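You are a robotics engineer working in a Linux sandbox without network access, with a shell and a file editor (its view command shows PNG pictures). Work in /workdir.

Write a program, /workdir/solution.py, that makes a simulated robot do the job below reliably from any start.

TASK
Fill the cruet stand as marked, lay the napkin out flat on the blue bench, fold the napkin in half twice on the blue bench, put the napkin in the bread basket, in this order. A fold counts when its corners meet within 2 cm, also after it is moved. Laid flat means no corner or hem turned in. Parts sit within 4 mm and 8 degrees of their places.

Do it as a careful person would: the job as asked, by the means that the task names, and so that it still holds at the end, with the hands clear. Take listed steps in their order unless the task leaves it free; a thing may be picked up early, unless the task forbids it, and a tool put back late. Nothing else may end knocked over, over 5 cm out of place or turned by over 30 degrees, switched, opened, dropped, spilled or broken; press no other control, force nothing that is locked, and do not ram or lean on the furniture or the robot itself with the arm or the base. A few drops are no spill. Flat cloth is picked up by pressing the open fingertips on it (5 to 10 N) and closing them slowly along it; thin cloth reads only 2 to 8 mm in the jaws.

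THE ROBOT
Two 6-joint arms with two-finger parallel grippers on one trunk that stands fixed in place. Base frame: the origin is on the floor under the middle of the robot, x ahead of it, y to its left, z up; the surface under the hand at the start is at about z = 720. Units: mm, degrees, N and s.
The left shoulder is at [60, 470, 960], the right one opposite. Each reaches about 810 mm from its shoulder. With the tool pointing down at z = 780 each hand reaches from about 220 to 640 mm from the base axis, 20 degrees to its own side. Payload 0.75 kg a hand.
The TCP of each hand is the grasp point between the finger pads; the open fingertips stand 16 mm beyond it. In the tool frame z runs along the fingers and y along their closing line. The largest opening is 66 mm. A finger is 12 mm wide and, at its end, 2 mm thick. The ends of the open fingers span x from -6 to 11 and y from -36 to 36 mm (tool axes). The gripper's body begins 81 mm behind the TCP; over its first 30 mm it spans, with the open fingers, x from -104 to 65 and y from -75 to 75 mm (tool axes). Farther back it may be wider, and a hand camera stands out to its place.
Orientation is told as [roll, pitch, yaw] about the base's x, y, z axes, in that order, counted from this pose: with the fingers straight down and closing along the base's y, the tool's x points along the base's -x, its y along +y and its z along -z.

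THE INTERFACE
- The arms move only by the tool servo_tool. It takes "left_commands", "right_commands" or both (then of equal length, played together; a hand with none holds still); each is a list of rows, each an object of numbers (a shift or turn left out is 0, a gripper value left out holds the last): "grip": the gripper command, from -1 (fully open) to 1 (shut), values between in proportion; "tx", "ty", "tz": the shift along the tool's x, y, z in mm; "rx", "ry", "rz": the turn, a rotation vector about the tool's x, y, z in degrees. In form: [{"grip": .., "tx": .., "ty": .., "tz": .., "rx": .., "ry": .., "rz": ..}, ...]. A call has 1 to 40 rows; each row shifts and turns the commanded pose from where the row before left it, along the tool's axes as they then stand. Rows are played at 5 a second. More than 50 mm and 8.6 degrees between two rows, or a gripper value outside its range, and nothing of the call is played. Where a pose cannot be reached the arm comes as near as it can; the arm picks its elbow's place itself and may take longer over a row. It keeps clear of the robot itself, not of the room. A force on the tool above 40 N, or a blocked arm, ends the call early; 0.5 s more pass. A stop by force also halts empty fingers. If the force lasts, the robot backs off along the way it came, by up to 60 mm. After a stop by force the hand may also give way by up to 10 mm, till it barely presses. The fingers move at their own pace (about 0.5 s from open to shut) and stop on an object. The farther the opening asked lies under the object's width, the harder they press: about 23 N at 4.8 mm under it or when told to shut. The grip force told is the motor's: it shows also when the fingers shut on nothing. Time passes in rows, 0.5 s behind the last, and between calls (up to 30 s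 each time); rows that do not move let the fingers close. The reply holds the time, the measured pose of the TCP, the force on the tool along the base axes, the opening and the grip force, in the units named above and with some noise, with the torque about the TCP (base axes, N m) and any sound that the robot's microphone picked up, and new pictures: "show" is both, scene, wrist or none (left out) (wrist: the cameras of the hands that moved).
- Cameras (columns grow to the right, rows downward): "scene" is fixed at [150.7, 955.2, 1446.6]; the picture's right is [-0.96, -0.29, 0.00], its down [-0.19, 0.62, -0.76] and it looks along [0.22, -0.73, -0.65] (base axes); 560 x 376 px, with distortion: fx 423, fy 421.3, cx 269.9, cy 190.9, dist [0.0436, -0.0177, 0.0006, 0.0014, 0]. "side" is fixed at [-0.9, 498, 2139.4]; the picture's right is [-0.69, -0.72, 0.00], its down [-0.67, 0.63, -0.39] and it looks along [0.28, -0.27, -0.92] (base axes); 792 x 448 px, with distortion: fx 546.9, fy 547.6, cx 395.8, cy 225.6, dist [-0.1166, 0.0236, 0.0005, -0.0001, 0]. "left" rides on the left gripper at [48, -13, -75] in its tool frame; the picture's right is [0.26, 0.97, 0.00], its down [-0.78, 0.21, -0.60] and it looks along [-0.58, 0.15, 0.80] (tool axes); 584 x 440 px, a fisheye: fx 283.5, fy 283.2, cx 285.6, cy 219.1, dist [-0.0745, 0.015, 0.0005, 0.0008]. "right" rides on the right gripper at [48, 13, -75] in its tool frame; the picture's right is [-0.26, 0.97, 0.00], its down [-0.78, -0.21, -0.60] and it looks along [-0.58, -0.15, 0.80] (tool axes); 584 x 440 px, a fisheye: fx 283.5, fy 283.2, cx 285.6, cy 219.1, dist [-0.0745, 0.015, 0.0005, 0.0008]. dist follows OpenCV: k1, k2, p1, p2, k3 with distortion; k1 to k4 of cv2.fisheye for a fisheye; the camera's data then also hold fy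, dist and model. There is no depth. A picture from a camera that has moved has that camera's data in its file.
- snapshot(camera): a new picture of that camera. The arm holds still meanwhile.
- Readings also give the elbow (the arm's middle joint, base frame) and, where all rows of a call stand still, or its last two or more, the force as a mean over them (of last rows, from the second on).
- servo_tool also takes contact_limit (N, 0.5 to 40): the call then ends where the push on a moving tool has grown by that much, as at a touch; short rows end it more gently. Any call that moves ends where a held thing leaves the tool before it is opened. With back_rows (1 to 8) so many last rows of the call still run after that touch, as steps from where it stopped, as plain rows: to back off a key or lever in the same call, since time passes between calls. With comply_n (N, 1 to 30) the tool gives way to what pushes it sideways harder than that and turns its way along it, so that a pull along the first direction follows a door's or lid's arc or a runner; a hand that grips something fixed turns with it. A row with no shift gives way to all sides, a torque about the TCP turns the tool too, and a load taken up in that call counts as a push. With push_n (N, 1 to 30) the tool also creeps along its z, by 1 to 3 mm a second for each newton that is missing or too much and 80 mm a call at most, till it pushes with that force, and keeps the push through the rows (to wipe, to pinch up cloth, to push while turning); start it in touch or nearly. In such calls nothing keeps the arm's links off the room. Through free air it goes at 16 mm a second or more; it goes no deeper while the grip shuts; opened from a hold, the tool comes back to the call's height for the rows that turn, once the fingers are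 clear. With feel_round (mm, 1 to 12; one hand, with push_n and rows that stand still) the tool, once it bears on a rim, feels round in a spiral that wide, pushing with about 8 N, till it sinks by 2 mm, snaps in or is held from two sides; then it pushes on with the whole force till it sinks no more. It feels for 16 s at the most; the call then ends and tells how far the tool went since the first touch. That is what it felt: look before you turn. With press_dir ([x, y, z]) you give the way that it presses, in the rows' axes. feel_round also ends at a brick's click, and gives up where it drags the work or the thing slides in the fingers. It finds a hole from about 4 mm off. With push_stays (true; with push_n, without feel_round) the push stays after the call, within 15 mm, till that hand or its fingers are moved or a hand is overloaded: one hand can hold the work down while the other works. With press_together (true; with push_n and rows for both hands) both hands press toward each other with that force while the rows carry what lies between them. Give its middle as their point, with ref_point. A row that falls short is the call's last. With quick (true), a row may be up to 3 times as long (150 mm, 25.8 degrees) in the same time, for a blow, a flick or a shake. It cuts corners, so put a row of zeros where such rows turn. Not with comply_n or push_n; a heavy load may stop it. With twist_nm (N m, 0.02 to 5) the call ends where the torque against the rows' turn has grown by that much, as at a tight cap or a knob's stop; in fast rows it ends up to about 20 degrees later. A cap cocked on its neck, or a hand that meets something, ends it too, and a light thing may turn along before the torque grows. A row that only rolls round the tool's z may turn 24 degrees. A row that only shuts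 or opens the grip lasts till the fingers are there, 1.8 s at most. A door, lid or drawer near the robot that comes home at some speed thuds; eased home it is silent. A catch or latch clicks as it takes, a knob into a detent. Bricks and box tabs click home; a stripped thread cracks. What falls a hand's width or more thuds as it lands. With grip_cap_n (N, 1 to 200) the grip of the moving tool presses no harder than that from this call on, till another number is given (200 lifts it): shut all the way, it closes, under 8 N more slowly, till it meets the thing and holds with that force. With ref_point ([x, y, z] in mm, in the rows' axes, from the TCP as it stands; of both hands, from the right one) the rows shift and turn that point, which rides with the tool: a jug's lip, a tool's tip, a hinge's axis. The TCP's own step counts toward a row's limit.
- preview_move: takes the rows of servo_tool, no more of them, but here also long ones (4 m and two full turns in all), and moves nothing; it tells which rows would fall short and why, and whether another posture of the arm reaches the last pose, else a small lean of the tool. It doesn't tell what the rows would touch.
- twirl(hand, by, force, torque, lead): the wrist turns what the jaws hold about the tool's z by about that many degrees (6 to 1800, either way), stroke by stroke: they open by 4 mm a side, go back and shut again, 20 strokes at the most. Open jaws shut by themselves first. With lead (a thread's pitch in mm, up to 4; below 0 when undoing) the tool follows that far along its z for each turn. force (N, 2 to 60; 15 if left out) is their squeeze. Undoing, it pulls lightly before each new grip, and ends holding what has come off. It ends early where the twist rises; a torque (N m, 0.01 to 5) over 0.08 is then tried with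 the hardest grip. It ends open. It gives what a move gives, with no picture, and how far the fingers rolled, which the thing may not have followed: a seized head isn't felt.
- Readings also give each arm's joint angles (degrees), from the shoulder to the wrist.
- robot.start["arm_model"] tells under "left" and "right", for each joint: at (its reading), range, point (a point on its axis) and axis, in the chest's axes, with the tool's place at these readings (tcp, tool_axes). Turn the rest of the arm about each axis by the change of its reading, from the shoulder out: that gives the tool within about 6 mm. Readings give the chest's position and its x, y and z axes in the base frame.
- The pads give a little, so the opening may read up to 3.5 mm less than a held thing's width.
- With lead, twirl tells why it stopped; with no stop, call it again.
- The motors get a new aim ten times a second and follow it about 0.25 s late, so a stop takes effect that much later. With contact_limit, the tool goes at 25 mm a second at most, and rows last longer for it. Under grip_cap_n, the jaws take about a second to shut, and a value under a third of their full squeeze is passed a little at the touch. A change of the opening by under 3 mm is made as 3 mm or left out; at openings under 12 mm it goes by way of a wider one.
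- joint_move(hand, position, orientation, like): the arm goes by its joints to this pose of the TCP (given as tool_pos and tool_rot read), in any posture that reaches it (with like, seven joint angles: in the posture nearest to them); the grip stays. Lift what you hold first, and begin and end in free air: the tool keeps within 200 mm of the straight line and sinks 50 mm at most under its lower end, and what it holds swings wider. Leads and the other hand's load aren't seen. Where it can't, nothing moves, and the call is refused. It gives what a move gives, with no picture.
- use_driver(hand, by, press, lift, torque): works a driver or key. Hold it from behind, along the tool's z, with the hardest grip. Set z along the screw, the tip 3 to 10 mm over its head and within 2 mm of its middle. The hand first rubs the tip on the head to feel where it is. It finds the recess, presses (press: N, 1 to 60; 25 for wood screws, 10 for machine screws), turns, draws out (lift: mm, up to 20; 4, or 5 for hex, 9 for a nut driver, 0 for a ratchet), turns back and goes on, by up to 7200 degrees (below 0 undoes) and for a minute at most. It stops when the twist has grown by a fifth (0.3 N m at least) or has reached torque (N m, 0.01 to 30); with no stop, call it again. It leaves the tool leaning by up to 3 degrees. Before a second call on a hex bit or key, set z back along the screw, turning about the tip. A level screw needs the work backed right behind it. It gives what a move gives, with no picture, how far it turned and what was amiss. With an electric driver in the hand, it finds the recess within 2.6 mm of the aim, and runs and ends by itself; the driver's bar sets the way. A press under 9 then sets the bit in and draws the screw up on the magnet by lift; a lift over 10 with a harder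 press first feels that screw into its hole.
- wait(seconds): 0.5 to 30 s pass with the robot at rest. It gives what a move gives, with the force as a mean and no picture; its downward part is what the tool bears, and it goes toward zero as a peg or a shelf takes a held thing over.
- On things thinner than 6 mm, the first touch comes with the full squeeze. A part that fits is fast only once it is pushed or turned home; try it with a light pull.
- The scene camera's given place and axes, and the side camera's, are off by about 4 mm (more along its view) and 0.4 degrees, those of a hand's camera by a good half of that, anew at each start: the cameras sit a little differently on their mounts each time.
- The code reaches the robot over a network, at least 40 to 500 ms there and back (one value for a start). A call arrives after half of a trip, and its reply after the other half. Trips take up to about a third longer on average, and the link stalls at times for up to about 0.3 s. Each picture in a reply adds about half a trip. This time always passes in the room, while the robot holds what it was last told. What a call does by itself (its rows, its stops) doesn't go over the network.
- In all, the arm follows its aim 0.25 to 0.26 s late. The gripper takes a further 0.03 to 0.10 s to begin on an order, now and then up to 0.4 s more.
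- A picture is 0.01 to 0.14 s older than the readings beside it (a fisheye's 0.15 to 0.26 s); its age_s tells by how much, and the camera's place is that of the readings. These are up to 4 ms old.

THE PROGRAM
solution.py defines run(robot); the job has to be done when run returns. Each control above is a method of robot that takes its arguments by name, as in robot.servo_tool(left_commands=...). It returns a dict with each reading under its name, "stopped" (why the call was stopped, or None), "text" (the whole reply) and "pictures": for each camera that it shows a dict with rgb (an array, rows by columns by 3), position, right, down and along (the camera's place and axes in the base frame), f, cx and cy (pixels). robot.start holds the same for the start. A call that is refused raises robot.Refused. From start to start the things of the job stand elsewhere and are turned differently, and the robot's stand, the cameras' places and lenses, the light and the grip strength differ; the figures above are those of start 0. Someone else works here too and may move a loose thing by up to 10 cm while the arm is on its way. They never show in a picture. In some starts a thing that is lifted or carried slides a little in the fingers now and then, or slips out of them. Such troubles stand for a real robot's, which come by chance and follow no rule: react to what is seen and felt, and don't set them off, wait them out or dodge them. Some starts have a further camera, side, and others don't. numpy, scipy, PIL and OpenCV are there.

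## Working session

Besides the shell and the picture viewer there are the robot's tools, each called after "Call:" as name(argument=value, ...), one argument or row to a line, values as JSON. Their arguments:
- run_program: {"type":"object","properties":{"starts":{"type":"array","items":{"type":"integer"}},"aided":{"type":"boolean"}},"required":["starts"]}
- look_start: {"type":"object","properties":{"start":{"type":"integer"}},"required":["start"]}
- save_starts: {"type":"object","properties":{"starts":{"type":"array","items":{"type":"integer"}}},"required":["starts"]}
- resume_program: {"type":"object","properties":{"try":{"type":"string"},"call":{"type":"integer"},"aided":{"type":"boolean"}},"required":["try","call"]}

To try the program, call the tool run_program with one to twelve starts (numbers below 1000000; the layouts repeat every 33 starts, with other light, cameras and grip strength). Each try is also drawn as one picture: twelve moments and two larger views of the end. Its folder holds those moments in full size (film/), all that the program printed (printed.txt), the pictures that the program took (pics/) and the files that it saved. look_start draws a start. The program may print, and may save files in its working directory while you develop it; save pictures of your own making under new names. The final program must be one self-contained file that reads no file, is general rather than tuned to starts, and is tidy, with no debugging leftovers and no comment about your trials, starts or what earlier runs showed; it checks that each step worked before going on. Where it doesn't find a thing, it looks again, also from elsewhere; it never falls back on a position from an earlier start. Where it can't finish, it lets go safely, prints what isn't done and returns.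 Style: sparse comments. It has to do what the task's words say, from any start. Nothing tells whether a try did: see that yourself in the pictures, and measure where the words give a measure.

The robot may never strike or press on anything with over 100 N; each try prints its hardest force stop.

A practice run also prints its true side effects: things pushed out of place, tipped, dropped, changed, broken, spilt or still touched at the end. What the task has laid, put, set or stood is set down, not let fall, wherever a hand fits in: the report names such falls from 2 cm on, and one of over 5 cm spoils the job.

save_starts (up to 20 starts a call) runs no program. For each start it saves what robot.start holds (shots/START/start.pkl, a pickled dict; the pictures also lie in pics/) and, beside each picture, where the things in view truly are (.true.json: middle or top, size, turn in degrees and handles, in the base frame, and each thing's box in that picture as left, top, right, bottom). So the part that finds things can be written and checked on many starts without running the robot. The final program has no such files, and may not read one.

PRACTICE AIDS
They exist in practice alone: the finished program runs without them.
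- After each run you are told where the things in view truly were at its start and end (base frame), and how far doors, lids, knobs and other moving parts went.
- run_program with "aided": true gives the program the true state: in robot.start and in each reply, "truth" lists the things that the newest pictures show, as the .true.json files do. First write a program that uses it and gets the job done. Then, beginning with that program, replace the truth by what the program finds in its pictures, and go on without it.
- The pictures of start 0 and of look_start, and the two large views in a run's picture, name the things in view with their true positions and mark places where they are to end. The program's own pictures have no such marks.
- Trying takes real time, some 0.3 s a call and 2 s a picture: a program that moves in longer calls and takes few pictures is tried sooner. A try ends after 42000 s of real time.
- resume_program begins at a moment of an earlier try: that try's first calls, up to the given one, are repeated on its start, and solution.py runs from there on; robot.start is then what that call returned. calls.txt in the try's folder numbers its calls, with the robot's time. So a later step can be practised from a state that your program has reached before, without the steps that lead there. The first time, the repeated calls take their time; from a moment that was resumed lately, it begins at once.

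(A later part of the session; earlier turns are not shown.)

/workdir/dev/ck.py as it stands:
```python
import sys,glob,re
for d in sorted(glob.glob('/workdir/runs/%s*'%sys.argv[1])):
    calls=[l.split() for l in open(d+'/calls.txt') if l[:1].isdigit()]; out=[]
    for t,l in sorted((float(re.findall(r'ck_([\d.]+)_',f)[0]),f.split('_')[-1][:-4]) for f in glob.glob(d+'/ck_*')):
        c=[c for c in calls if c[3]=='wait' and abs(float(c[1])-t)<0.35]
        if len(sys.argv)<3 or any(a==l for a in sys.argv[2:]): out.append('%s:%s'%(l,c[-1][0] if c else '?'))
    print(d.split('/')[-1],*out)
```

```bash
cd /workdir/dev; cat parts/70_cloth.py
```

```text
# ---------------------------------------------------------------- handling the napkin

BITE = 45.0
INSET = 38.0
HANG = 285.0
HEM = 15.0
BACK = 16.0


class Hold:
    """A pinch at a point; its fingers close along a heading, which leads into the cloth."""

    def __init__(self, arm, point, inward, yaw, pitch, width=BITE):
        self.arm, self.point, self.inward = arm, np.asarray(point, float), inward
        self.yaw, self.pitch, self.width = yaw, pitch, width
        self.spin, self.last_pitch = 0, pitch
        self.shut = self.point + width / 2 * toward(inward)

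    def pose(self, xy, height=0, spin=0, pitch=None):
        yaw = self.yaw + spin
        axes = tool_axes([0, self.pitch if pitch is None else pitch, yaw])
        return tipped(at_height(xy, TOUCH_Z + height), axes, yaw)

    def carried(self, xy, height, spin=0, pitch=None):
        return leaned(self.arm, self.pose(xy, height, spin, pitch))


class Lost(Exception):
    pass


class Hands:
    def __init__(self, rig, survey):
        self.rig, self.survey, self.room = rig, survey, survey.room

    def look(self, target):
        arms = self.rig.arms
        self.rig.travel({arm: [within_reach(arm, raised(arm.goal, max(0, 930 - arm.goal[2])), 3),
                               self.survey.overview(arm, target)] for arm in arms}, 220, {arm: -1 for arm in arms})
        return [self.rig.look(arm) for arm in arms]

    def see(self, tag="look"):
        napkin = Napkin(self.look(np.array([430.0, 0])), self.room)
        self.debug(tag, napkin)
        if napkin.area:
            print("   seen %.3f" % (napkin.area / SIDE ** 2), napkin.sides.round(), "%.1f" % napkin.shear, napkin.tip_gaps.round(), np.round(napkin.dents))
        return napkin

    def level_pitches(self, arm, xy, yaw, width):
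        """The tilts at which both fingertips can be set on a point, the least first."""
        for pitch in sorted(range(-48, 49, 6), key=abs):
            pose = tipped(at_height(xy, TOUCH_Z), tool_axes([0, pitch, yaw]), yaw)
            if in_reach(arm, pose, 4) and self.room.clearance(arm, pose, width) > 5:
                yield pitch

    def holds(self, arm, point, inward, width=BITE, leeway=(0,), tilts=1):
        """Possible pinches at a point, with their costs, the cheapest first."""
        radial, found = heading(point - arm.shoulder[:2]), []
        for off, flip in itertools.product(leeway, (0, 180)):
            yaw = radial + wrap(inward + off - 90 + flip - radial)
            for pitch in itertools.islice(self.level_pitches(arm, point, yaw, width), tilts):
                cost = abs(off) + 0.7 * abs(pitch) + 0.1 * abs(yaw - radial)
                found.append((cost, Hold(arm, point, inward + off, yaw, pitch, width)))
        return sorted(found, key=lambda entry: entry[0])

    def pairs(self, options):
        """Pinches for both hands that leave each other room."""
        for pair in sorted(itertools.product(*options), key=lambda pair: pair[0][0] + pair[1][0]):
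            holds = [hold for _, hold in pair]
            if between_hands(self.rig.arms, [hold.pose(hold.point) for hold in holds], holds[0].width) > 30:
                yield holds

    def touch_down(self, poses, force=7):
        """Lowers the fingertips till both bear on what is under them; returns the goals that keep them so."""
        pushes = {arm: arm.give(-(force[arm] if isinstance(force, dict) else force) * UP) for arm in poses}
        goals = {arm: pose + pushes[arm] for arm, pose in poses.items()}
        for _ in range(6):
            self.rig.move({arm: [goal] for arm, goal in goals.items()}, 40, pressing=True)
            done = True
            for arm, pose in poses.items():
                now = arm.pose()
                held, roll = now[2] - goals[arm][2], pose[3] - now[3]
                if held < -0.6 * pushes[arm][2]:
                    goals[arm][2], done = now[2] + pushes[arm][2], False
                if abs(roll) > 0.2:
                    goals[arm][3], done = goals[arm][3] + roll, False
            if done:
                break
        return goals

    def work_jaws(self, goals, inward, width, draw=0):
        """Shuts or opens the jaws on the bench; the finger that lies toward inward stands still, or draws back."""
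        travel = max(abs(width - arm.width) for arm in goals)
        done = np.r_[np.linspace(0, 1, int(travel / 4.5) + 2)[1:], 1, 1]
        paths, grips = {}, {}
        for arm, goal in goals.items():
            closing = tool_axes(goal[3:])[:, 1]
            shift = closing * np.sign(closing[:2] @ inward[arm]) * ((arm.width - width) / 2 - draw)
            paths[arm] = goal + done[:, None] * np.r_[shift, 0, 0, 0]
            grips[arm] = arm.grip + done * (grip_for(width) - arm.grip)
        self.rig.play(paths, grips, pressing=True)

    def unload(self, arms):
        self.rig.play({arm: [raised(arm.pose(), rise) for rise in (-2, 1, 1, 1, 3)] for arm in arms}, pressing=True)

    def approach(self, poses, width):
        rig = self.rig
        rig.travel({arm: [within_reach(arm, raised(pose, 180) + [0, 40 * arm.side, 0, 0, 0, 0], 4), raised(pose, 60)]
                    for arm, pose in poses.items()}, 220, {arm: grip_for(width) for arm in poses})
        rig.travel({arm: [raised(pose, 12)] for arm, pose in poses.items()}, 90)

    def bite(self, poses, inward, width, force=7):
        """Presses the open fingertips on the cloth and gathers it between them."""
        self.rig.settle(list(poses), 1.5, 3)
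        goals = self.touch_down(poses, force)
        self.work_jaws(goals, inward, width)
        self.unload(poses)

    def pinch(self, poses, inward, width):
        self.approach(poses, width)
        self.bite(poses, inward, 0)
        print("pinch", [(arm.width, tip_of(arm.pose()).round(1)) for arm in poses])

    def fits(self, holds, route, width=4):
        arms = [hold.arm for hold in holds]
        return all(all(in_reach(arm, pose, 3) and self.room.clearance(arm, pose, width) > 4 for arm, pose in zip(arms, poses))
                   and (len(arms) == 1 or between_hands(arms, poses, width) > 22) for poses in route)

    def carry(self, holds, route, speed=150, **options):
        stopped = self.rig.move({hold.arm: poses for hold, poses in zip(holds, zip(*route))}, speed, **options)
        if stopped or min(hold.arm.width for hold in holds) < 0.6:
            print("lost", stopped, [hold.arm.width for hold in holds])
            raise Lost()

    def put_down(self):
        """Lowers whatever cloth is still held to the bench and lets go."""
        rig = self.rig
        holding = [arm for arm in rig.arms if arm.grip > 0 and arm.width > 0.6]
        for arm in rig.arms:
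            if arm not in holding:
                self.survey.go(arm, self.survey.parking(arm), 66)
        routes = {}
        for arm in holding:
            tip = tip_of(arm.pose())
            xy = tip[:2] if len(holding) == 2 else np.array([400, 110 * arm.side])
            routes[arm] = [leaning(arm, at_height(np.maximum(xy, (290, -999)), z), arm.goal[5])
                           for z in (tip[2], TOUCH_Z + 25)]
        if routes:
            rig.move(routes, 120)
            rig.set_grip({arm: grip_for(40) for arm in holding})
            rig.travel({arm: [within_reach(arm, raised(arm.pose(), 70), 3)] for arm in holding})

    def bar(self, holds, middle, span, height, across=90, share=1):
        """Poses for both hands with their fingertips on a level line, by that share turned for laying."""
        return [hold.carried(np.asarray(middle) + hold.arm.side * span / 2 * toward(across), height, share * hold.spin,
                             hold.pitch + share * (hold.last_pitch - hold.pitch)) for hold in holds]

    def lay_route(self, holds, span, way, hang=HANG):
        """From hanging to lying; it drags the hem a little where it first touches."""
        bar = lambda x, height: self.bar(holds, [x, 0], span, height)
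        for last in range(590, 500, -15) if way > 0 else range(285, 340, 10):
            pitches = [next(self.level_pitches(hold.arm, [last, hold.arm.side * span / 2], hold.yaw + hold.spin, 25), None)
                       for hold in holds]
            if None in pitches:
                continue
            for hold, pitch in zip(holds, pitches):
                hold.last_pitch = pitch
            for first in range(215, 260, 15) if way > 0 else range(int(min(660, self.room.ledge[0] - 25)), 540, -15):
                route = [bar(first, hang + 15), bar(first + way * 70, hang - 28), bar(last, 30)]
                if self.fits(holds, route):
                    return route
        return None

    def land(self, holds, poses):
        """Sets the pinched tips down moving backward, so that they trail outward, and unrolls the pinch."""
        rig = self.rig
        inward = {hold.arm: toward(hold.inward + hold.spin) for hold in holds}
        back = lambda hold, pose, by, height: hold.pose(tip_of(pose)[:2] + by * inward[hold.arm], height, hold.spin,
                                                        hold.last_pitch)
        rig.settle(list(inward), 3, 2)
        self.carry(holds, [[back(hold, pose, by, height) for hold, pose in zip(holds, poses)]
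                           for by, height in ((2, 18), (BACK, 3))], 40, pressing=True)
        goals = self.touch_down({hold.arm: back(hold, pose, BACK, 0) for hold, pose in zip(holds, poses)}, 4)
        self.debug("landed")
        self.work_jaws(goals, inward, BITE + 4, BACK)
        self.unload(inward)
        rig.travel({arm: [within_reach(arm, raised(arm.pose(), 70), 3)] for arm in inward})

    def take(self, holds):
        self.pinch({hold.arm: hold.pose(hold.point) for hold in holds},
                   {hold.arm: toward(hold.inward) for hold in holds}, BITE)

    def corner_holds(self, arm, corner, count=6):
        return self.holds(arm, corner.tip + INSET * toward(corner.inward), corner.inward,
                          leeway=(0, 15, -15, 30, -30, 45, -45))[:count]

    def plan_spread(self, corners, body):
        arms = self.rig.arms
        way = 1 if wrap(heading(body - corners[1].tip) - heading(corners[0].tip - corners[1].tip)) > 0 else -1
        for holds in itertools.islice(self.pairs(list(map(self.corner_holds, arms, corners))), 8):
            for hold, corner in zip(holds, corners):
                hold.spin = wrap(90 + 90 * way + hold.arm.side * way * 45 - corner.inward)
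            if not self.lay_route(holds, 250, way):
                continue
            line, middle = holds[0].shut - holds[1].shut, (holds[0].shut + holds[1].shut) / 2
            route = [self.bar(holds, middle + f * ([420, 0] - middle), norm(line) - 6 * f, 60 + 280 * f,
                              heading(line) + f * wrap(90 - heading(line)), f) for f in np.linspace(0, 1, 5)]
            if self.fits(holds, route):
                return holds, route, way
        return None

    def stretch(self, holds, span):
        arms = self.rig.arms
        for want in np.arange(span + 6, 345, 12):
            self.carry(holds, [self.bar(holds, [420, 0], want, 340)], 60, pressing=True)
            span = norm(tip_of(arms[0].pose()) - tip_of(arms[1].pose()))
            if want - span > 5:
                break
        print("span", span.round(), [arm.width for arm in arms])
        return span - 2

    def spread(self, holds, route, way):
        """Lifts the napkin by two tips, draws it taut between them and lays it out."""
        self.take(holds)
        self.carry(holds, route[:1], 90)
        self.carry(holds, route[1:])
        span = self.stretch(holds, norm(holds[0].shut - holds[1].shut))
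        lay = self.lay_route(holds, span, way)
        if lay is None:
            raise Lost()
        self.carry(holds, [[raised(pose, 30) for pose in lay[0]], lay[0]])
        self.rig.settle(self.rig.arms, 4, 2)
        self.debug("start")
        self.carry(holds, lay[1:], 120)
        self.debug("laid")
        self.land(holds, lay[-1])

    def plan_trail(self, corner):
        options = sorted((entry for arm in self.rig.arms for entry in self.corner_holds(arm, corner)), key=lambda entry: entry[0])
        for _, hold in options:
            side = hold.arm.side
            first = np.array([290.0, -150 * side])
            for last in np.array([[570, 220], [570, 180], [570, 140], [520, 140]]) * [1, side]:
                hold.spin = wrap(heading(first - last) - hold.inward)
                hold.last_pitch = next(self.level_pitches(hold.arm, last, hold.yaw + hold.spin, 50), None)
                if hold.last_pitch is None:
                    continue
                above = np.array([400.0, 0])
                route = [[hold.carried(hold.shut, 60)], [hold.carried(hold.shut + 0.5 * (above - hold.shut), 300)],
                         [hold.carried(above, 450, hold.spin / 2, 0)], [hold.carried(first, 440, hold.spin, 0)],
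                         [hold.carried(first + 0.2 * (last - first), 340, hold.spin, 0)],
                         [hold.carried(last, 30, hold.spin, hold.last_pitch)]]
                if self.fits([hold], route):
                    return [hold], route
        return None

    def trail(self, holds, route):
        """Lifts the napkin by one tip till it hangs, and draws it out across the bench."""
        self.survey.park(self.rig.other(holds[0].arm))
        self.take(holds)
        self.carry(holds, route[:1], 90)
        self.carry(holds, route[1:4])
        self.debug("start")
        self.carry(holds, route[4:], 130)
        self.land(holds, route[-1])

    def open_out(self, napkin, last):
        """One step toward a flat napkin; last holds the points where the step before let go."""
        def worth(corner):
            trailing = min([norm(corner.tip - point) for point in last], default=0) > 200
            return np.clip(corner.trueness, 0, 0.8) + 0.3 * (corner.opening < 105) + 0.3 * trailing

        corners = sorted(napkin.corners, key=worth, reverse=True)
        pairs = [pair for pair in itertools.permutations(corners[:6], 2) if 150 < norm(pair[0].tip - pair[1].tip) < 350]
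        pairs.sort(key=lambda pair: -sum(map(worth, pair)) - norm(pair[0].tip - pair[1].tip) / 600
                   + abs(wrap(heading(pair[0].tip - pair[1].tip) - 90)) / 600)
        for pair in pairs if last or napkin.area > 0.4 * SIDE ** 2 else ():
            plan = self.plan_spread(pair, napkin.middle)
            if plan:
                print("spread", [(c.tip.round().tolist(), round(c.trueness, 2)) for c in pair], plan[2],
                      [(round(h.inward - c.inward), h.pitch, round(h.spin)) for h, c in zip(plan[0], pair)])
                self.spread(*plan)
                return [tip_of(arm.goal)[:2] for arm in self.rig.arms]
        for corner in corners:
            plan = self.plan_trail(corner)
            if plan:
                print("trail", corner.tip.round(), round(corner.trueness, 2), plan[0][0].arm.name)
                self.trail(*plan)
                return [tip_of(plan[0][0].arm.goal)[:2]]
        raise Unfinished("the napkin lies where it cannot be picked up")

    def touches(self, arm, points, beside=None):
        """Ways to lead the shut fingertips through points on the bench, the most upright first."""
        radial, found = heading(np.mean(points, 0) - arm.shoulder[:2]), []
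        leans = [np.zeros(3)] + [np.r_[tilt * toward(radial + 90 + way), 0]
                                 for tilt in (10, 20, 30, 40) for way in range(0, 360, 45)]
        for yaw in radial + np.array([0, 45, -45, 90, -90, 135, -135]):
            route, cost = [], 0.1 * abs(yaw - radial)
            for xy in points:
                for lean in leans:
                    pose = tipped(at_height(xy, TOUCH_Z), turn(lean) @ tool_axes([0, 0, yaw]), yaw)
                    if in_reach(arm, pose, 4) and self.room.clearance(arm, pose, 4) > 5 and (
                            beside is None or between_hands((arm, self.rig.other(arm)), (pose, beside), 4) > 15):
                        route.append(pose)
                        cost += norm(lean) / len(points)
                        break
            if len(route) == len(points):
                found.append((cost, np.array(route)))
        return sorted(found, key=lambda entry: entry[0])

    def bear_down(self, poses, forces):
        """Sets shut fingertips on the bench; returns by how much each goal lies off its pose."""
        rig = self.rig
        rig.travel({arm: [within_reach(arm, raised(pose, 130) + [0, 40 * arm.side, 0, 0, 0, 0], 4), raised(pose, 14)]
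                    for arm, pose in poses.items()},
                   200, {arm: 1 for arm in poses})
        rig.settle(list(poses), 3, 2)
        goals = self.touch_down(poses, forces)
        return {arm: goals[arm] - pose for arm, pose in poses.items()}

    def stroke(self, tracks, force=4):
        """Draws the cloth along the bench under shut fingertips, through each hand's points."""
        rig = self.rig
        routes = {arm: self.touches(arm, points)[0][1] for arm, points in tracks.items()}
        offsets = self.bear_down({arm: route[0] for arm, route in routes.items()}, force)
        starts = {arm: tip_of(arm.pose()) - tip_of(route[0]) for arm, route in routes.items()}
        rig.move({arm: route[1:] + offsets[arm] for arm, route in routes.items()}, 50, pressing=True)
        for _ in range(2):
            lags = {arm: (tip_of(route[-1]) + starts[arm] - tip_of(arm.pose()))[:2] for arm, route in routes.items()}
            print("lags", list(lags.values()))
            if max(map(norm, lags.values())) > 2:
                rig.move({arm: [arm.goal + np.r_[np.clip(lags[arm], -5, 5), 0, 0, 0, 0]] for arm in routes}, 50, pressing=True)
        self.unload(routes)
        rig.travel({arm: [within_reach(arm, raised(arm.pose(), 70), 3)] for arm in routes})

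    def free(self, middle, across, length, depth, margin=3):
        """Whether a rectangle of bench is clear; its length runs along across."""
        local = box_surface((-length / 2, length / 2), (-depth / 2, depth / 2), (0, 0), 20)
        points = local @ about_z(across).T + at_height(middle, BENCH_Z + 10)
        return self.room.gap(points).min() > margin and points[:, 0].min() > self.room.front

    def fold_route(self, holds, end, across, ahead, drag):
        """Lifts a ridge till both halves hang, and lays them down behind it."""
        line, middle = holds[0].point - holds[1].point, (holds[0].point + holds[1].point) / 2
        span, hang = norm(line), SIDE / 2 - holds[0].width / 2
        start = end - (hang + drag) * ahead
        if not self.free((start + end) / 2 + 10 * ahead, across, span + 2 * HEM, hang + drag + 20):
            return None
        for hold in holds:
            hold.spin = across - heading(line)
        bar = lambda at, height, share=1: self.bar(holds, at, span, height, across - (1 - share) * holds[0].spin, share)
        route = [bar(middle, 50, 0), bar(middle, hang + 45, 0)]
        route += [bar(middle + f * (start - middle), hang + 45, f) for f in (0.25, 0.5, 0.75, 1)]
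        route += [bar(start, hang + 18), bar(start + (drag + 20) * ahead, hang - 25), bar(end - 10 * ahead, 20), bar(end, 8)]
        route += [bar(end + 25 * ahead, 11), bar(end + 25 * ahead, 70)]
        return route if self.fits(holds, route[::-1][:2], 22) and self.fits(holds, route[::-1][2:]) else None

    def plan_fold(self, points, width, places):
        line = heading(points[0] - points[1])
        options = [self.holds(arm, point, line + 90, width, tilts=9) for arm, point in zip(self.rig.arms, points)]
        pairs, kinds = [], set()
        for holds in self.pairs(options):
            kind = tuple(round(hold.yaw) for hold in holds)
            if kind not in kinds:
                kinds.add(kind)
                pairs.append(holds)
        for place, holds in itertools.product(places, pairs):
            route = self.fold_route(holds, *place)
            if route:
                print("fold", place, [(round(h.yaw), h.pitch) for h in holds])
                return holds, route
        return None

    def fold(self, holds, route):
        rig, arms = self.rig, self.rig.arms
        self.pinch({hold.arm: hold.pose(hold.point) for hold in holds}, {arm: np.zeros(2) for arm in arms}, 66)
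        self.debug('pinched')
        self.carry(holds, route[:2], 80)
        print([arm.width for arm in arms])
        self.carry(holds, route[2:7], 120)
        rig.settle(arms, 3, 2)
        self.debug("start")
        self.carry(holds, route[7:10], 90)
        self.debug("laid")
        rig.set_grip({arm: grip_for(22) for arm in arms}, 2)
        rig.travel(dict(zip(arms, zip(*route[10:]))), 80)

    def first_places(self):
        places = [(abs(side) + 0.5 * abs(x - 400) + 3 * tilt + 2 * (60 - drag) + 0.3 * abs(side), x, side, tilt, far, drag)
                  for x in range(370, 461, 15) for side in range(-60, 91, 15) for tilt in (5, 15, 25, 35) for far in (1, -1)
                  for drag in (60, 40, 25)]
        for _, x, side, tilt, far, drag in sorted(places):
            across = 90 - far * (90 - tilt)
            ahead = toward(90 + far * tilt)
            yield np.array([x, side]) + 60 * ahead, across, ahead, drag

    def square_up(self, napkin):
        """Draws out the shorter diagonal of a sheared napkin."""
        ends = min((napkin.frame[::2], napkin.frame[1::2]), key=lambda ends: norm(ends[0] - ends[1]))
        ends = ends[np.argsort(-ends[:, 1])]
        tracks = {}
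        for arm, end, way in zip(self.rig.arms, ends, unit(ends - ends[::-1])):
            start = end - max(45, (275 - end[0]) / max(-way[0], 0.5)) * way
            tracks[arm] = [start, start + 1.7 * abs(napkin.shear) * way]
        print("square up")
        self.stroke(tracks, 5)

    def flatten(self):
        last, strokes = [], 0
        for step in range(30):
            napkin = self.see()
            try:
                if not napkin.is_flat() or strokes == 3:
                    last, strokes = self.open_out(napkin, last), 0
                elif abs(napkin.shear) > 1.3:
                    strokes += 1
                    self.square_up(napkin)
                else:
                    return napkin
            except Lost:
                self.put_down()
        raise Unfinished("the napkin could not be laid flat")

    def halve(self, napkin):
        plan = self.plan_fold(napkin.midline(HEM, 14), 66, self.first_places())
        if plan is None:
            raise Lost()
        self.fold(*plan)
        return self.see("fold1")
```

```bash
cd /workdir/dev; cat parts/60_napkin.py parts/30_room.py
```

```text
# ---------------------------------------------------------------- seeing the napkin

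SIDE = 330.0
CHECK = 29.3  # the period of the checks; the napkin's midlines are borders between stripes


def hues(rgb):
    """Redness against green, and warmth against blue."""
    r, g, b = np.moveaxis(rgb, -1, 0) + 4
    return (r - g) / (r + g), (r - b) / (r + b), (g - b) / (g + b)


def spread_out(values, known, sigma):
    """Fills a raster from its known cells."""
    known = known.astype(np.float32)
    blur = lambda image: cv2.GaussianBlur(image, (0, 0), sigma)
    return (blur(values * known) + 1e-3 * np.median(values[known > 0])) / (blur(known) + 1e-3)


def cloth_in(view, grid, room, z):
    """For each cell: whether this picture shows cloth there, and whether it shows the cell at all."""
    points = at_height(grid.points, z)
    pixels = view.project(points)
    rgb = sample(smooth(view, 0.5), pixels)
    hidden = room.hidden(view, 4)
    paint_hull(hidden, view, on_stand(room.stand, box_surface((-85, 85), (-70, 70), (-26, 0), 200)))
    shown = (sample(hidden, pixels, 1) == 0) & (room.before_ledge(points) > 6) & (points[..., 0] > room.front + 3)
    red, warm, yellow = hues(rgb)
    checks = shown & (red > 0.24) & (yellow < 0.4 * red) & (rgb[..., 0] > 45)
    checks = cv2.morphologyEx(checks.astype(np.uint8), cv2.MORPH_OPEN, disc(2 / grid.step))
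    if checks.sum() * grid.step ** 2 < 200:
        return np.zeros(grid.shape, bool), shown, red
    distance = ndimage.distance_transform_edt(checks == 0) * grid.step
    near = shown & (distance < 18) & (warm > -0.08)
    whites = near & (red < np.percentile(red[near], 25))
    white, tint = np.median(warm[whites]), np.median(yellow[whites])
    bench = spread_out(warm, shown & (distance > 30) & (warm < white - 0.03), 12 / grid.step)
    cloth = shown & (distance < 45) & (warm > (white + bench) / 2) & (yellow < tint + 0.06 + 0.3 * np.maximum(red, 0))
    return cloth, shown, red


class Corner:
    """A tip of the outline; trueness tells how well it and its checks match a flat corner of the napkin."""

    def __init__(self, napkin, index):
        outline = napkin.outline
        self.tip = outline[index]
        near = napkin.inner[norm(napkin.inner - self.tip) < 55]
        self.inward = heading(near.mean(0) - self.tip)
        self.opening = len(near) * 9 / (np.pi * 55 ** 2) * 360
        fits = [self.match(napkin, self.inward + turned) for turned in range(-16, 17, 4)]
        self.trueness, point, inward = max(fits, key=lambda fit: fit[0])
        if self.trueness > 0.55:
            self.tip, self.inward = point, inward

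    def match(self, napkin, inward):
        axes = np.array([toward(inward - 45), toward(inward + 45)])
        steps = np.arange(-27, 80, 2.0)
        points = self.tip + np.stack(np.meshgrid(steps, steps, indexing="ij"), -1) @ axes
        cloth, red = (napkin.grid.read(image, points) for image in (napkin.mask.astype(np.float32), napkin.red))
        u, v = np.meshgrid(*[np.arange(-15, 64, 2.0)] * 2, indexing="ij")
        inside = ((u > 0) & (v > 0)).astype(np.float32)
        total = lambda image, weight: cv2.matchTemplate(image, weight.astype(np.float32), cv2.TM_CCORR)
        wrong = (inside.sum() - total(cloth, inside) + total(cloth, 1 - inside)) / inside.sum()
        spread = np.sqrt(np.maximum(total(red ** 2, inside) - total(red, inside) ** 2 / inside.sum(), 1e-3))
        checks = sum(np.abs(total(red, unit((inside * np.sin(2 * np.pi * (w - SIDE / 2) / CHECK)).ravel()).reshape(u.shape)))
                     for w in (u, v)) / spread / np.sqrt(2)
        score = checks - 2 * wrong
        cell = np.array(np.unravel_index(np.argmax(score), score.shape))
        return score.max(), self.tip + (2 * cell - 12) @ axes, inward


class Napkin:
    """The napkin's outline on the bench, from pictures taken at different places."""

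    def __init__(self, views, room, z=BENCH_Z + 3):
        self.grid = grid = Grid((150, -560), (780, 480), 1.0)
        self.views = views
        masks, shown, reds = map(np.array, zip(*(cloth_in(view, grid, room, z) for view in views)))
        mask = (masks.any(0) & (masks | ~shown).all(0)).astype(np.uint8)
        mask = cv2.morphologyEx(cv2.morphologyEx(mask, cv2.MORPH_CLOSE, disc(2)), cv2.MORPH_OPEN, disc(2))
        contours = cv2.findContours(mask, cv2.RETR_EXTERNAL, cv2.CHAIN_APPROX_NONE)[0]
        self.area = max(map(cv2.contourArea, contours), default=0)
        if self.area:
            contour = max(contours, key=cv2.contourArea)
            self.mask = cv2.drawContours(np.zeros_like(mask), [contour], 0, 1, -1)
            self.outline = grid.point(contour[:, 0, ::-1])
            self.inner = grid.points[::3, ::3][self.mask[::3, ::3] > 0]
            self.middle = self.inner.mean(0)
            nearness = shown / np.array([norm(at_height(grid.points, z) - view.position) ** 6 for view in views])
            self.red = ((reds * nearness).sum(0) / (nearness.sum(0) + 1e-30)).astype(np.float32)

    def corners(self):
        kernel = disc(28).astype(np.float32)
        filled = self.grid.read(cv2.filter2D(self.mask.astype(np.float32), -1, kernel / kernel.sum()), self.outline)
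        tips = (filled < 0.42) & (filled <= ndimage.minimum_filter1d(filled, 61, mode="wrap"))
        return [Corner(self, index) for index in np.flatnonzero(tips & ~np.roll(tips, 1))]

    def frame(self):
        """The corners of the four straight lines that bound the outline best, counterclockwise."""
        box = cv2.boxPoints(cv2.minAreaRect(self.outline.astype(np.float32))).astype(float)
        box = box[np.argsort([heading(point - self.middle) for point in box])]
        for _ in range(3):
            lines = []
            for a, b in zip(box, np.roll(box, -1, 0)):
                along, across = (self.outline - a) @ unit(b - a), (self.outline - a) @ toward(heading(b - a) + 90)
                near = (np.abs(along - norm(b - a) / 2) < norm(b - a) / 2 - 15) & (np.abs(across) < 30)
                if near.sum() < 20:
                    return box
                *way, x, y = cv2.fitLine(self.outline[near].astype(np.float32), cv2.DIST_L2, 0, 0.01, 0.01).ravel()
                lines.append([way[1], -way[0], way[0] * y - way[1] * x])
            meets = np.cross(np.roll(lines, 1, 0), lines)
            box = meets[:, :2] / meets[:, 2:]
        return box

    @property
    def sides(self):
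        return norm(np.roll(self.frame, -1, 0) - self.frame)

    @property
    def shear(self):
        a, b, c, d = self.frame
        return np.degrees(np.arcsin(unit(b - a + c - d) @ unit(d - a + c - b)))

    @property
    def tip_gaps(self):
        return norm(self.outline[:, None] - self.frame).min(0)

    @property
    def dents(self):
        """How far the outline strays inside and outside its frame."""
        depths = [cv2.pointPolygonTest(self.frame.astype(np.float32), tuple(map(float, point)), True) for point in self.outline[::3]]
        return max(depths), -min(depths)

    def is_flat(self):
        return (self.area > 0.985 * SIDE ** 2 and SIDE - 7 < self.sides.min() and self.sides.max() < SIDE + 12
                and self.tip_gaps.max() < 10 and max(self.dents) < 9)

    def is_folded(self, times):
        sides = np.sort(self.sides)
        wanted = SIDE / np.array([2, 2, times, times])
        return np.abs(sides - wanted).max() < 25 and self.area > 0.9 * SIDE ** 2 / 2 ** times

    def stripes(self, point, way):
        """The stripes that cross a line through a point, as a wave's amplitude and phase there."""
        along, across = np.arange(-58, 58.1, 2.0), np.arange(-12, 18, 2.0)
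        inward = toward(heading(way) + 90)
        inward *= np.sign(inward @ (self.middle - point))
        profile = self.grid.read(self.red, point + along[:, None, None] * way + across[:, None] * inward).mean(1)
        return np.sum((profile - profile.mean()) * np.hanning(len(along)) * np.exp(2j * np.pi * along / CHECK))

    def midline(self, inset, most):
        """Points on the line that halves the napkin, inside its left and its right edge, told by the checks."""
        first = np.argmax(self.frame[:, 1] + np.roll(self.frame[:, 1], -1))
        a, b, c, d = np.roll(self.frame, -first, 0)
        ends, ways = np.array([a + b, c + d]) / 2, unit(np.array([b - a, c - d]))
        points = ends + inset * unit(ends[::-1] - ends)
        waves = np.array([self.stripes(point, way) for point, way in zip(points, ways)])
        shifts = np.angle(waves * -1j * np.sign(waves.sum().imag)) / (2 * np.pi) * CHECK
        print("midline", shifts, np.abs(waves))
        return points + np.clip(shifts, -most, most)[:, None] * ways


# ---------------------------------------------------------------- clearance

TIP = 16.0
TOUCH_Z = BENCH_Z + 3
DECK_EDGE, DECK_TOP = 181.0, 838.0
BASKET_HALF, BASKET_FLOOR, BASKET_RIM = 125.0, BENCH_Z + 6, BENCH_Z + 30


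def box_surface(x, y, z, step):
    axes = [np.linspace(a, b, int(abs(b - a) / step) + 2) for a, b in (x, y, z)]
    points = np.stack(np.meshgrid(*axes, indexing="ij"), -1)
    inner = np.zeros(points.shape[:3], bool)
    inner[1:-1, 1:-1, 1:-1] = True
    return points[~inner]


@functools.lru_cache(None)
def hand_shape(side, width):
    """Points on the gripper in the tool frame."""
    parts = [box_surface((-28, 25), (-75, 75), (-97, -72), 14),
             box_surface((25, 65), (-26 * side, 0), (-92, -68), 14),
             box_surface((-117, -40), (-28, 28), (-137, -93), 16),
             box_surface((-40, 25), (-25, 25), (-225, -97), 20)]
    for sign, z in itertools.product((1, -1), np.linspace(-72, TIP, 12)):
        low, high, thick = (np.interp(z, (-72, -50, -25, 0, TIP), values)
                            for values in ((-28, -24, -17, -8, -6), (28, 28, 20, 13, 11), (24, 22, 15, 8, 3)))
        parts.append([[x, sign * (width / 2 + y), z] for x in np.linspace(low, high, 4) for y in (0, thick)])
    return np.vstack(parts)


def hand_points(arm, pose, width):
    return hand_shape(arm.side, int(width)) @ tool_axes(pose[3:]).T + pose[:3]


def link_points(arm, pose):
    """Points along the middles of the forearm and the upper arm."""
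    q = arm.posture(pose)[0] + arm.errors[:6]
    elbow = arm.shoulder + arm.upper * (about_z(-arm.side * q[0]) @ about_y(q[1] + arm.crank))[:, 2]
    wrist = pose[:3] - arm.hand * tool_axes(pose[3:])[:, 2]
    return np.vstack([np.linspace(wrist, elbow, 12), np.linspace(elbow, arm.shoulder, 8)[1:5]])


def outside(*depths):
    """The distance from a solid, given how far a point lies beyond each of its perpendicular bounds."""
    return (np.sqrt(sum(np.maximum(depth, 0) ** 2 for depth in depths))
            + np.minimum(functools.reduce(np.maximum, depths), 0))


def from_post(points, xy, radius, top):
    return outside(norm(points[..., :2] - xy[:2]) - radius, points[..., 2] - top)


def from_block(points, place, half, top):
    local = np.abs((points[..., :2] - place[:2]) @ about_z(place[2])[:2, :2]) - half
    return outside(local[..., 0], local[..., 1], points[..., 2] - top)


def from_stand(points, stand):
    local = (points - on_stand(stand, np.r_[HANDLE, 0])) @ about_z(stand[2])
    ring = outside(np.abs(local[..., 0]) - 3, norm(local[..., 1:] - [0, HANDLE_TOP - 21 - STAND_TOP]) - 22)
    return np.minimum.reduce([from_block(points, stand, STAND_HALF, STAND_TOP), ring,
                              from_post(points, on_stand(stand, np.r_[HANDLE, 0]), 4, HANDLE_TOP - 20)])


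class Room:
    """What is known to stand on and around the bench."""

    def __init__(self, calibration):
        self.calibration = calibration
        self.ledge, self.basket, self.loose, self.seated = None, None, {}, []

    @property
    def stand(self):
        return self.calibration.stand

    def seat(self, cruet, stand=None):
        return at_height(on_stand(self.stand if stand is None else stand, cruet.well), WELL_FLOOR)

    def feet(self, stand=None):
        return {**self.loose, **{cruet: self.seat(cruet, stand) for cruet in self.seated}}

    def hidden(self, view, margin=6, but=None, stand=None):
        """Where a picture shows fingers or cruets."""
        mask = blind(view, margin)
        for cruet, foot in self.feet(stand).items():
            for rings in cruet.rings(2) if cruet is not but else ():
                points = rings + foot
                points[:, 2] = np.maximum(points[:, 2], STAND_TOP if cruet in self.seated else 0)
                paint_hull(mask, view, points)
        return mask

    @property
    def front(self):
        return max(self.ledge[0] - 540, DECK_EDGE)

    def before_ledge(self, points):
        return self.ledge[0] + self.ledge[1] * points[..., 1] - points[..., 0]

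    def gap(self, points, without=()):
        """How far each point is from the nearest thing, the bench's top aside."""
        x, z = points[..., 0], points[..., 2]
        gaps = [outside(x - DECK_EDGE, z - DECK_TOP, DECK_TOP - 52 - z)]
        if self.ledge:
            gaps.append(self.before_ledge(points) - 4 + 0.6 * np.maximum(z - BENCH_Z - 60, 0))
        if self.basket is not None and "basket" not in without:
            gaps.append(np.maximum(from_block(points, self.basket, BASKET_HALF, BASKET_RIM),
                                   -from_block(points, self.basket, BASKET_HALF - 14, 2000)))
        if "stand" not in without:
            gaps.append(from_stand(points, self.stand))
        for cruet, foot in self.feet().items():
            if cruet not in without:
                apart = norm(points[..., :2] - foot[:2])
                gaps += [outside(apart - radius, z - foot[2] - top) for radius, top in cruet.steps]
        return np.minimum.reduce(gaps)

    def clearance(self, arm, pose, width, without=()):
        points = hand_points(arm, pose, width)
        body = points[(points - pose[:3]) @ tool_axes(pose[3:])[:, 2] < -25]
        return min(self.gap(points, without).min(), body[:, 2].min() - BENCH_Z,
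                   self.gap(link_points(arm, pose), without).min() - 30)


def between_hands(arms, poses, width):
    clouds = [(hand_points(arm, pose, width), link_points(arm, pose)) for arm, pose in zip(arms, poses)]
    return min(cKDTree(a).query(b)[0].min() - 30 * (i + j) - 4
               for (i, a), (j, b) in itertools.product(enumerate(clouds[0]), enumerate(clouds[1])))


def tip_of(pose):
    return pose[:3] + TIP * tool_axes(pose[3:])[:, 2]


def tipped(tip, axes, yaw):
    """The pose with the fingertips at a point, its yaw near the given one."""
    angles = tool_angles(axes)
    angles[2] = yaw + wrap(angles[2] - yaw)
    return np.r_[tip - TIP * axes[:, 2], angles]


def leaned(arm, pose, spare=14):
    """The pose, leaning outward about the fingertips as far as the reach asks."""
    tip, axes = tip_of(pose), tool_axes(pose[3:])
    hinge = np.cross(unit(np.r_[tip[:2] - arm.shoulder[:2], 0]), UP)
    best = (-999, pose)
    for tilt in range(0, 46 if tip[2] < BENCH_Z + 60 else 76, 3):
        moved = tipped(tip, turn(tilt * hinge) @ axes, pose[5])
        room = arm.posture(moved)[1]
        if room > (spare if tip[2] > BENCH_Z + 120 else 5):
            return moved
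        best = max(best, (room - tilt / 10, moved), key=lambda entry: entry[0])
    return best[1]


def leaning(arm, tip, yaw):
    return leaned(arm, tipped(tip, tool_axes([0, 0, yaw]), yaw))
```

```bash
cd /workdir/dev; python3 ck.py 080_start8; ls ../runs/080_start8; cat ../runs/080_start8/printed.txt | head -60; cat sheet.py
```

```text
080_start8 fold1.0:963 fold2.5:1011 stowed.8:1054
calls.txt
ck_1414.0_fold1.0.pkl
ck_1485.8_fold2.5.pkl
ck_1546.3_stowed.8.pkl
film
film.png
look00.pkl
look05.pkl
look08.pkl
out.txt
pics
printed.txt
solution.py
top00.png
top01.png
top02.png
top03.png
top04.png
top05.png
top06.png
top07.png
top08.png
spare [(15, 11), (10, 11)]
1424 bitten [[282, -81, 1], [284, -81, 1], [582, -61, 4], [585, -61, 1]] 0.46 top 20 gaps [2, 4]
  in -12 [ 0.1  0.3  0.3 -0.4  0.6  0.2]
  in -6 [ 1.2 -0.7  0.3 -0.1  0.5  0.2]
  in 0 [ 2.7  2.5 -0.   3.1 -1.9  0.2]
  in 6 [ 4.4  6.3 -0.1  5.3 -3.6  0.3]
  in 13 [ 4.5  4.   0.1 -0.   0.9  1.9]
  in 24.0 [ 0.  -0.2  3.4 -0.1 -0.   5.4]
clamp [-3.3  0.7] [1.8, 2.1]
1450 clamped [[261, -79, 14], [267, -78, 26], [581, -61, 4], [584, -61, 1]] 0.48 top 35 gaps [13, 4]
under [np.float64(0.0), np.float64(0.0)]
1467 laid [[579, -42, 27], [570, -57, 25], [580, -63, 4], [583, -63, 1]] 0.24 top 32 gaps [17, 31, 24, 33, 27, 4]
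OFF left 1468.6 [538.7  86.6 746.3  44.8  15.9 187.1] [ 6.2  6.1 -0.4  0.1  0.1  1.2] 15 left joints allow a turn about the tool's z of: [320.0, -30.0] / right joints allow a turn about the tool's z of: [20.0, -320.0]
OFF right 1468.6 [ 549.   -54.6  746.3  -44.8   15.9 -178.4] [ 7.1 -7.7 -0.6 -0.1  0.2 -0.9] 10 left joints allow a turn about the tool's z of: [320.0, -30.0] / right joints allow a turn about the tool's z of: [20.0, -320.0]
1483 pic5 fold2 [[588, -54, 9], [575, -65, 4], [581, -62, 4], [583, -63, 1]] 0.25 top 19 gaps [17, 11, 6, 13, 8, 3]
   seen 0.251 [160. 168. 166. 170.] 1.2 [3. 8. 6. 3.] [6. 6.]
1499 bitten [[557, -60, 6], [557, -65, 2], [569, -65, 5], [572, -65, 1]] 0.24 top 23 gaps [6, 13, 12, 16, 15, 5]
  in -12 [ 1.   0.  -0.2]
  in -6 [ 2.5  0.2 -0.2]
  in 0 [3.  1.2 4.1]
  in 6 [ 1.4 -0.1  1.4]
  in 13 [0.1 0.9 1.6]
  in 24.0 [-0.3  0.6  5.7]
clamp [0.6] [2.3]
1520 clamped [[576, -47, 19], [565, -43, 10], [573, -56, 6], [574, -60, 1]] 0.24 top 23 gaps [14, 16, 15, 22, 21, 6]
under [np.float64(1.0)]
1526 up [[526, 11, 254], [514, 9, 246], [587, -55, 7], [584, -60, 1]] 0.15 top 261 gaps [14, 8]
[(array([ 22., -11., 118.,  14.,  65.,  32.]), 199), (array([ 22.,  -8., 123.,  15.,  57.,  30.]), 174), (array([ 10.,  -0., 124.,  25.,  50.,   9.]), 136), (array([-10.,  32., 112.,  49.,  43., -34.]), 20), (array([-10.,  35., 112.,  51.,  42., -37.]), 11)]
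1531 over [[368, -303, 253], [356, -308, 246], [463, -233, 23], [465, -246, 17]] 0.18 top 262 gaps [14, 14]
1536 laid [[499, -435, 21], [487, -435, 15], [466, -221, 5], [467, -238, 1]] 0.31 top 49 gaps [13, 17]
1544 pic8 stowed [[496, -428, 9], [484, -430, 7], [466, -221, 5], [467, -238, 1]] 0.32 top 46 gaps [12, 17]
   seen 0.303 [204. 247. 143. 171.] -23.5 [ 1. 22.  5.  0.] [17. 18.]
"""sheet.py RUN cols size [a b]: the topNN pictures of one run"""
import sys,glob,cv2,numpy as np
c,n=int(sys.argv[2]),int(sys.argv[3]); f=sorted(glob.glob('/workdir/runs/%s*/top*.png'%sys.argv[1]))
if len(sys.argv)>4: f=f[int(sys.argv[4]):int(sys.argv[5])]
ims=[cv2.imread(x) for x in f]; h=n*ims[0].shape[0]//ims[0].shape[1]
ims=[cv2.resize(i,(n,h),interpolation=cv2.INTER_AREA) for i in ims]; ims+=[ims[0]*0]*(-len(ims)%c)
cv2.imwrite('/workdir/dev/o.png',np.vstack([np.hstack(ims[k:k+c]) for k in range(0,len(ims),c)]))
```

```bash
cd /workdir/dev; python3 sheet.py 080_start8 4 400 0 8
```

```text
(no output)
```

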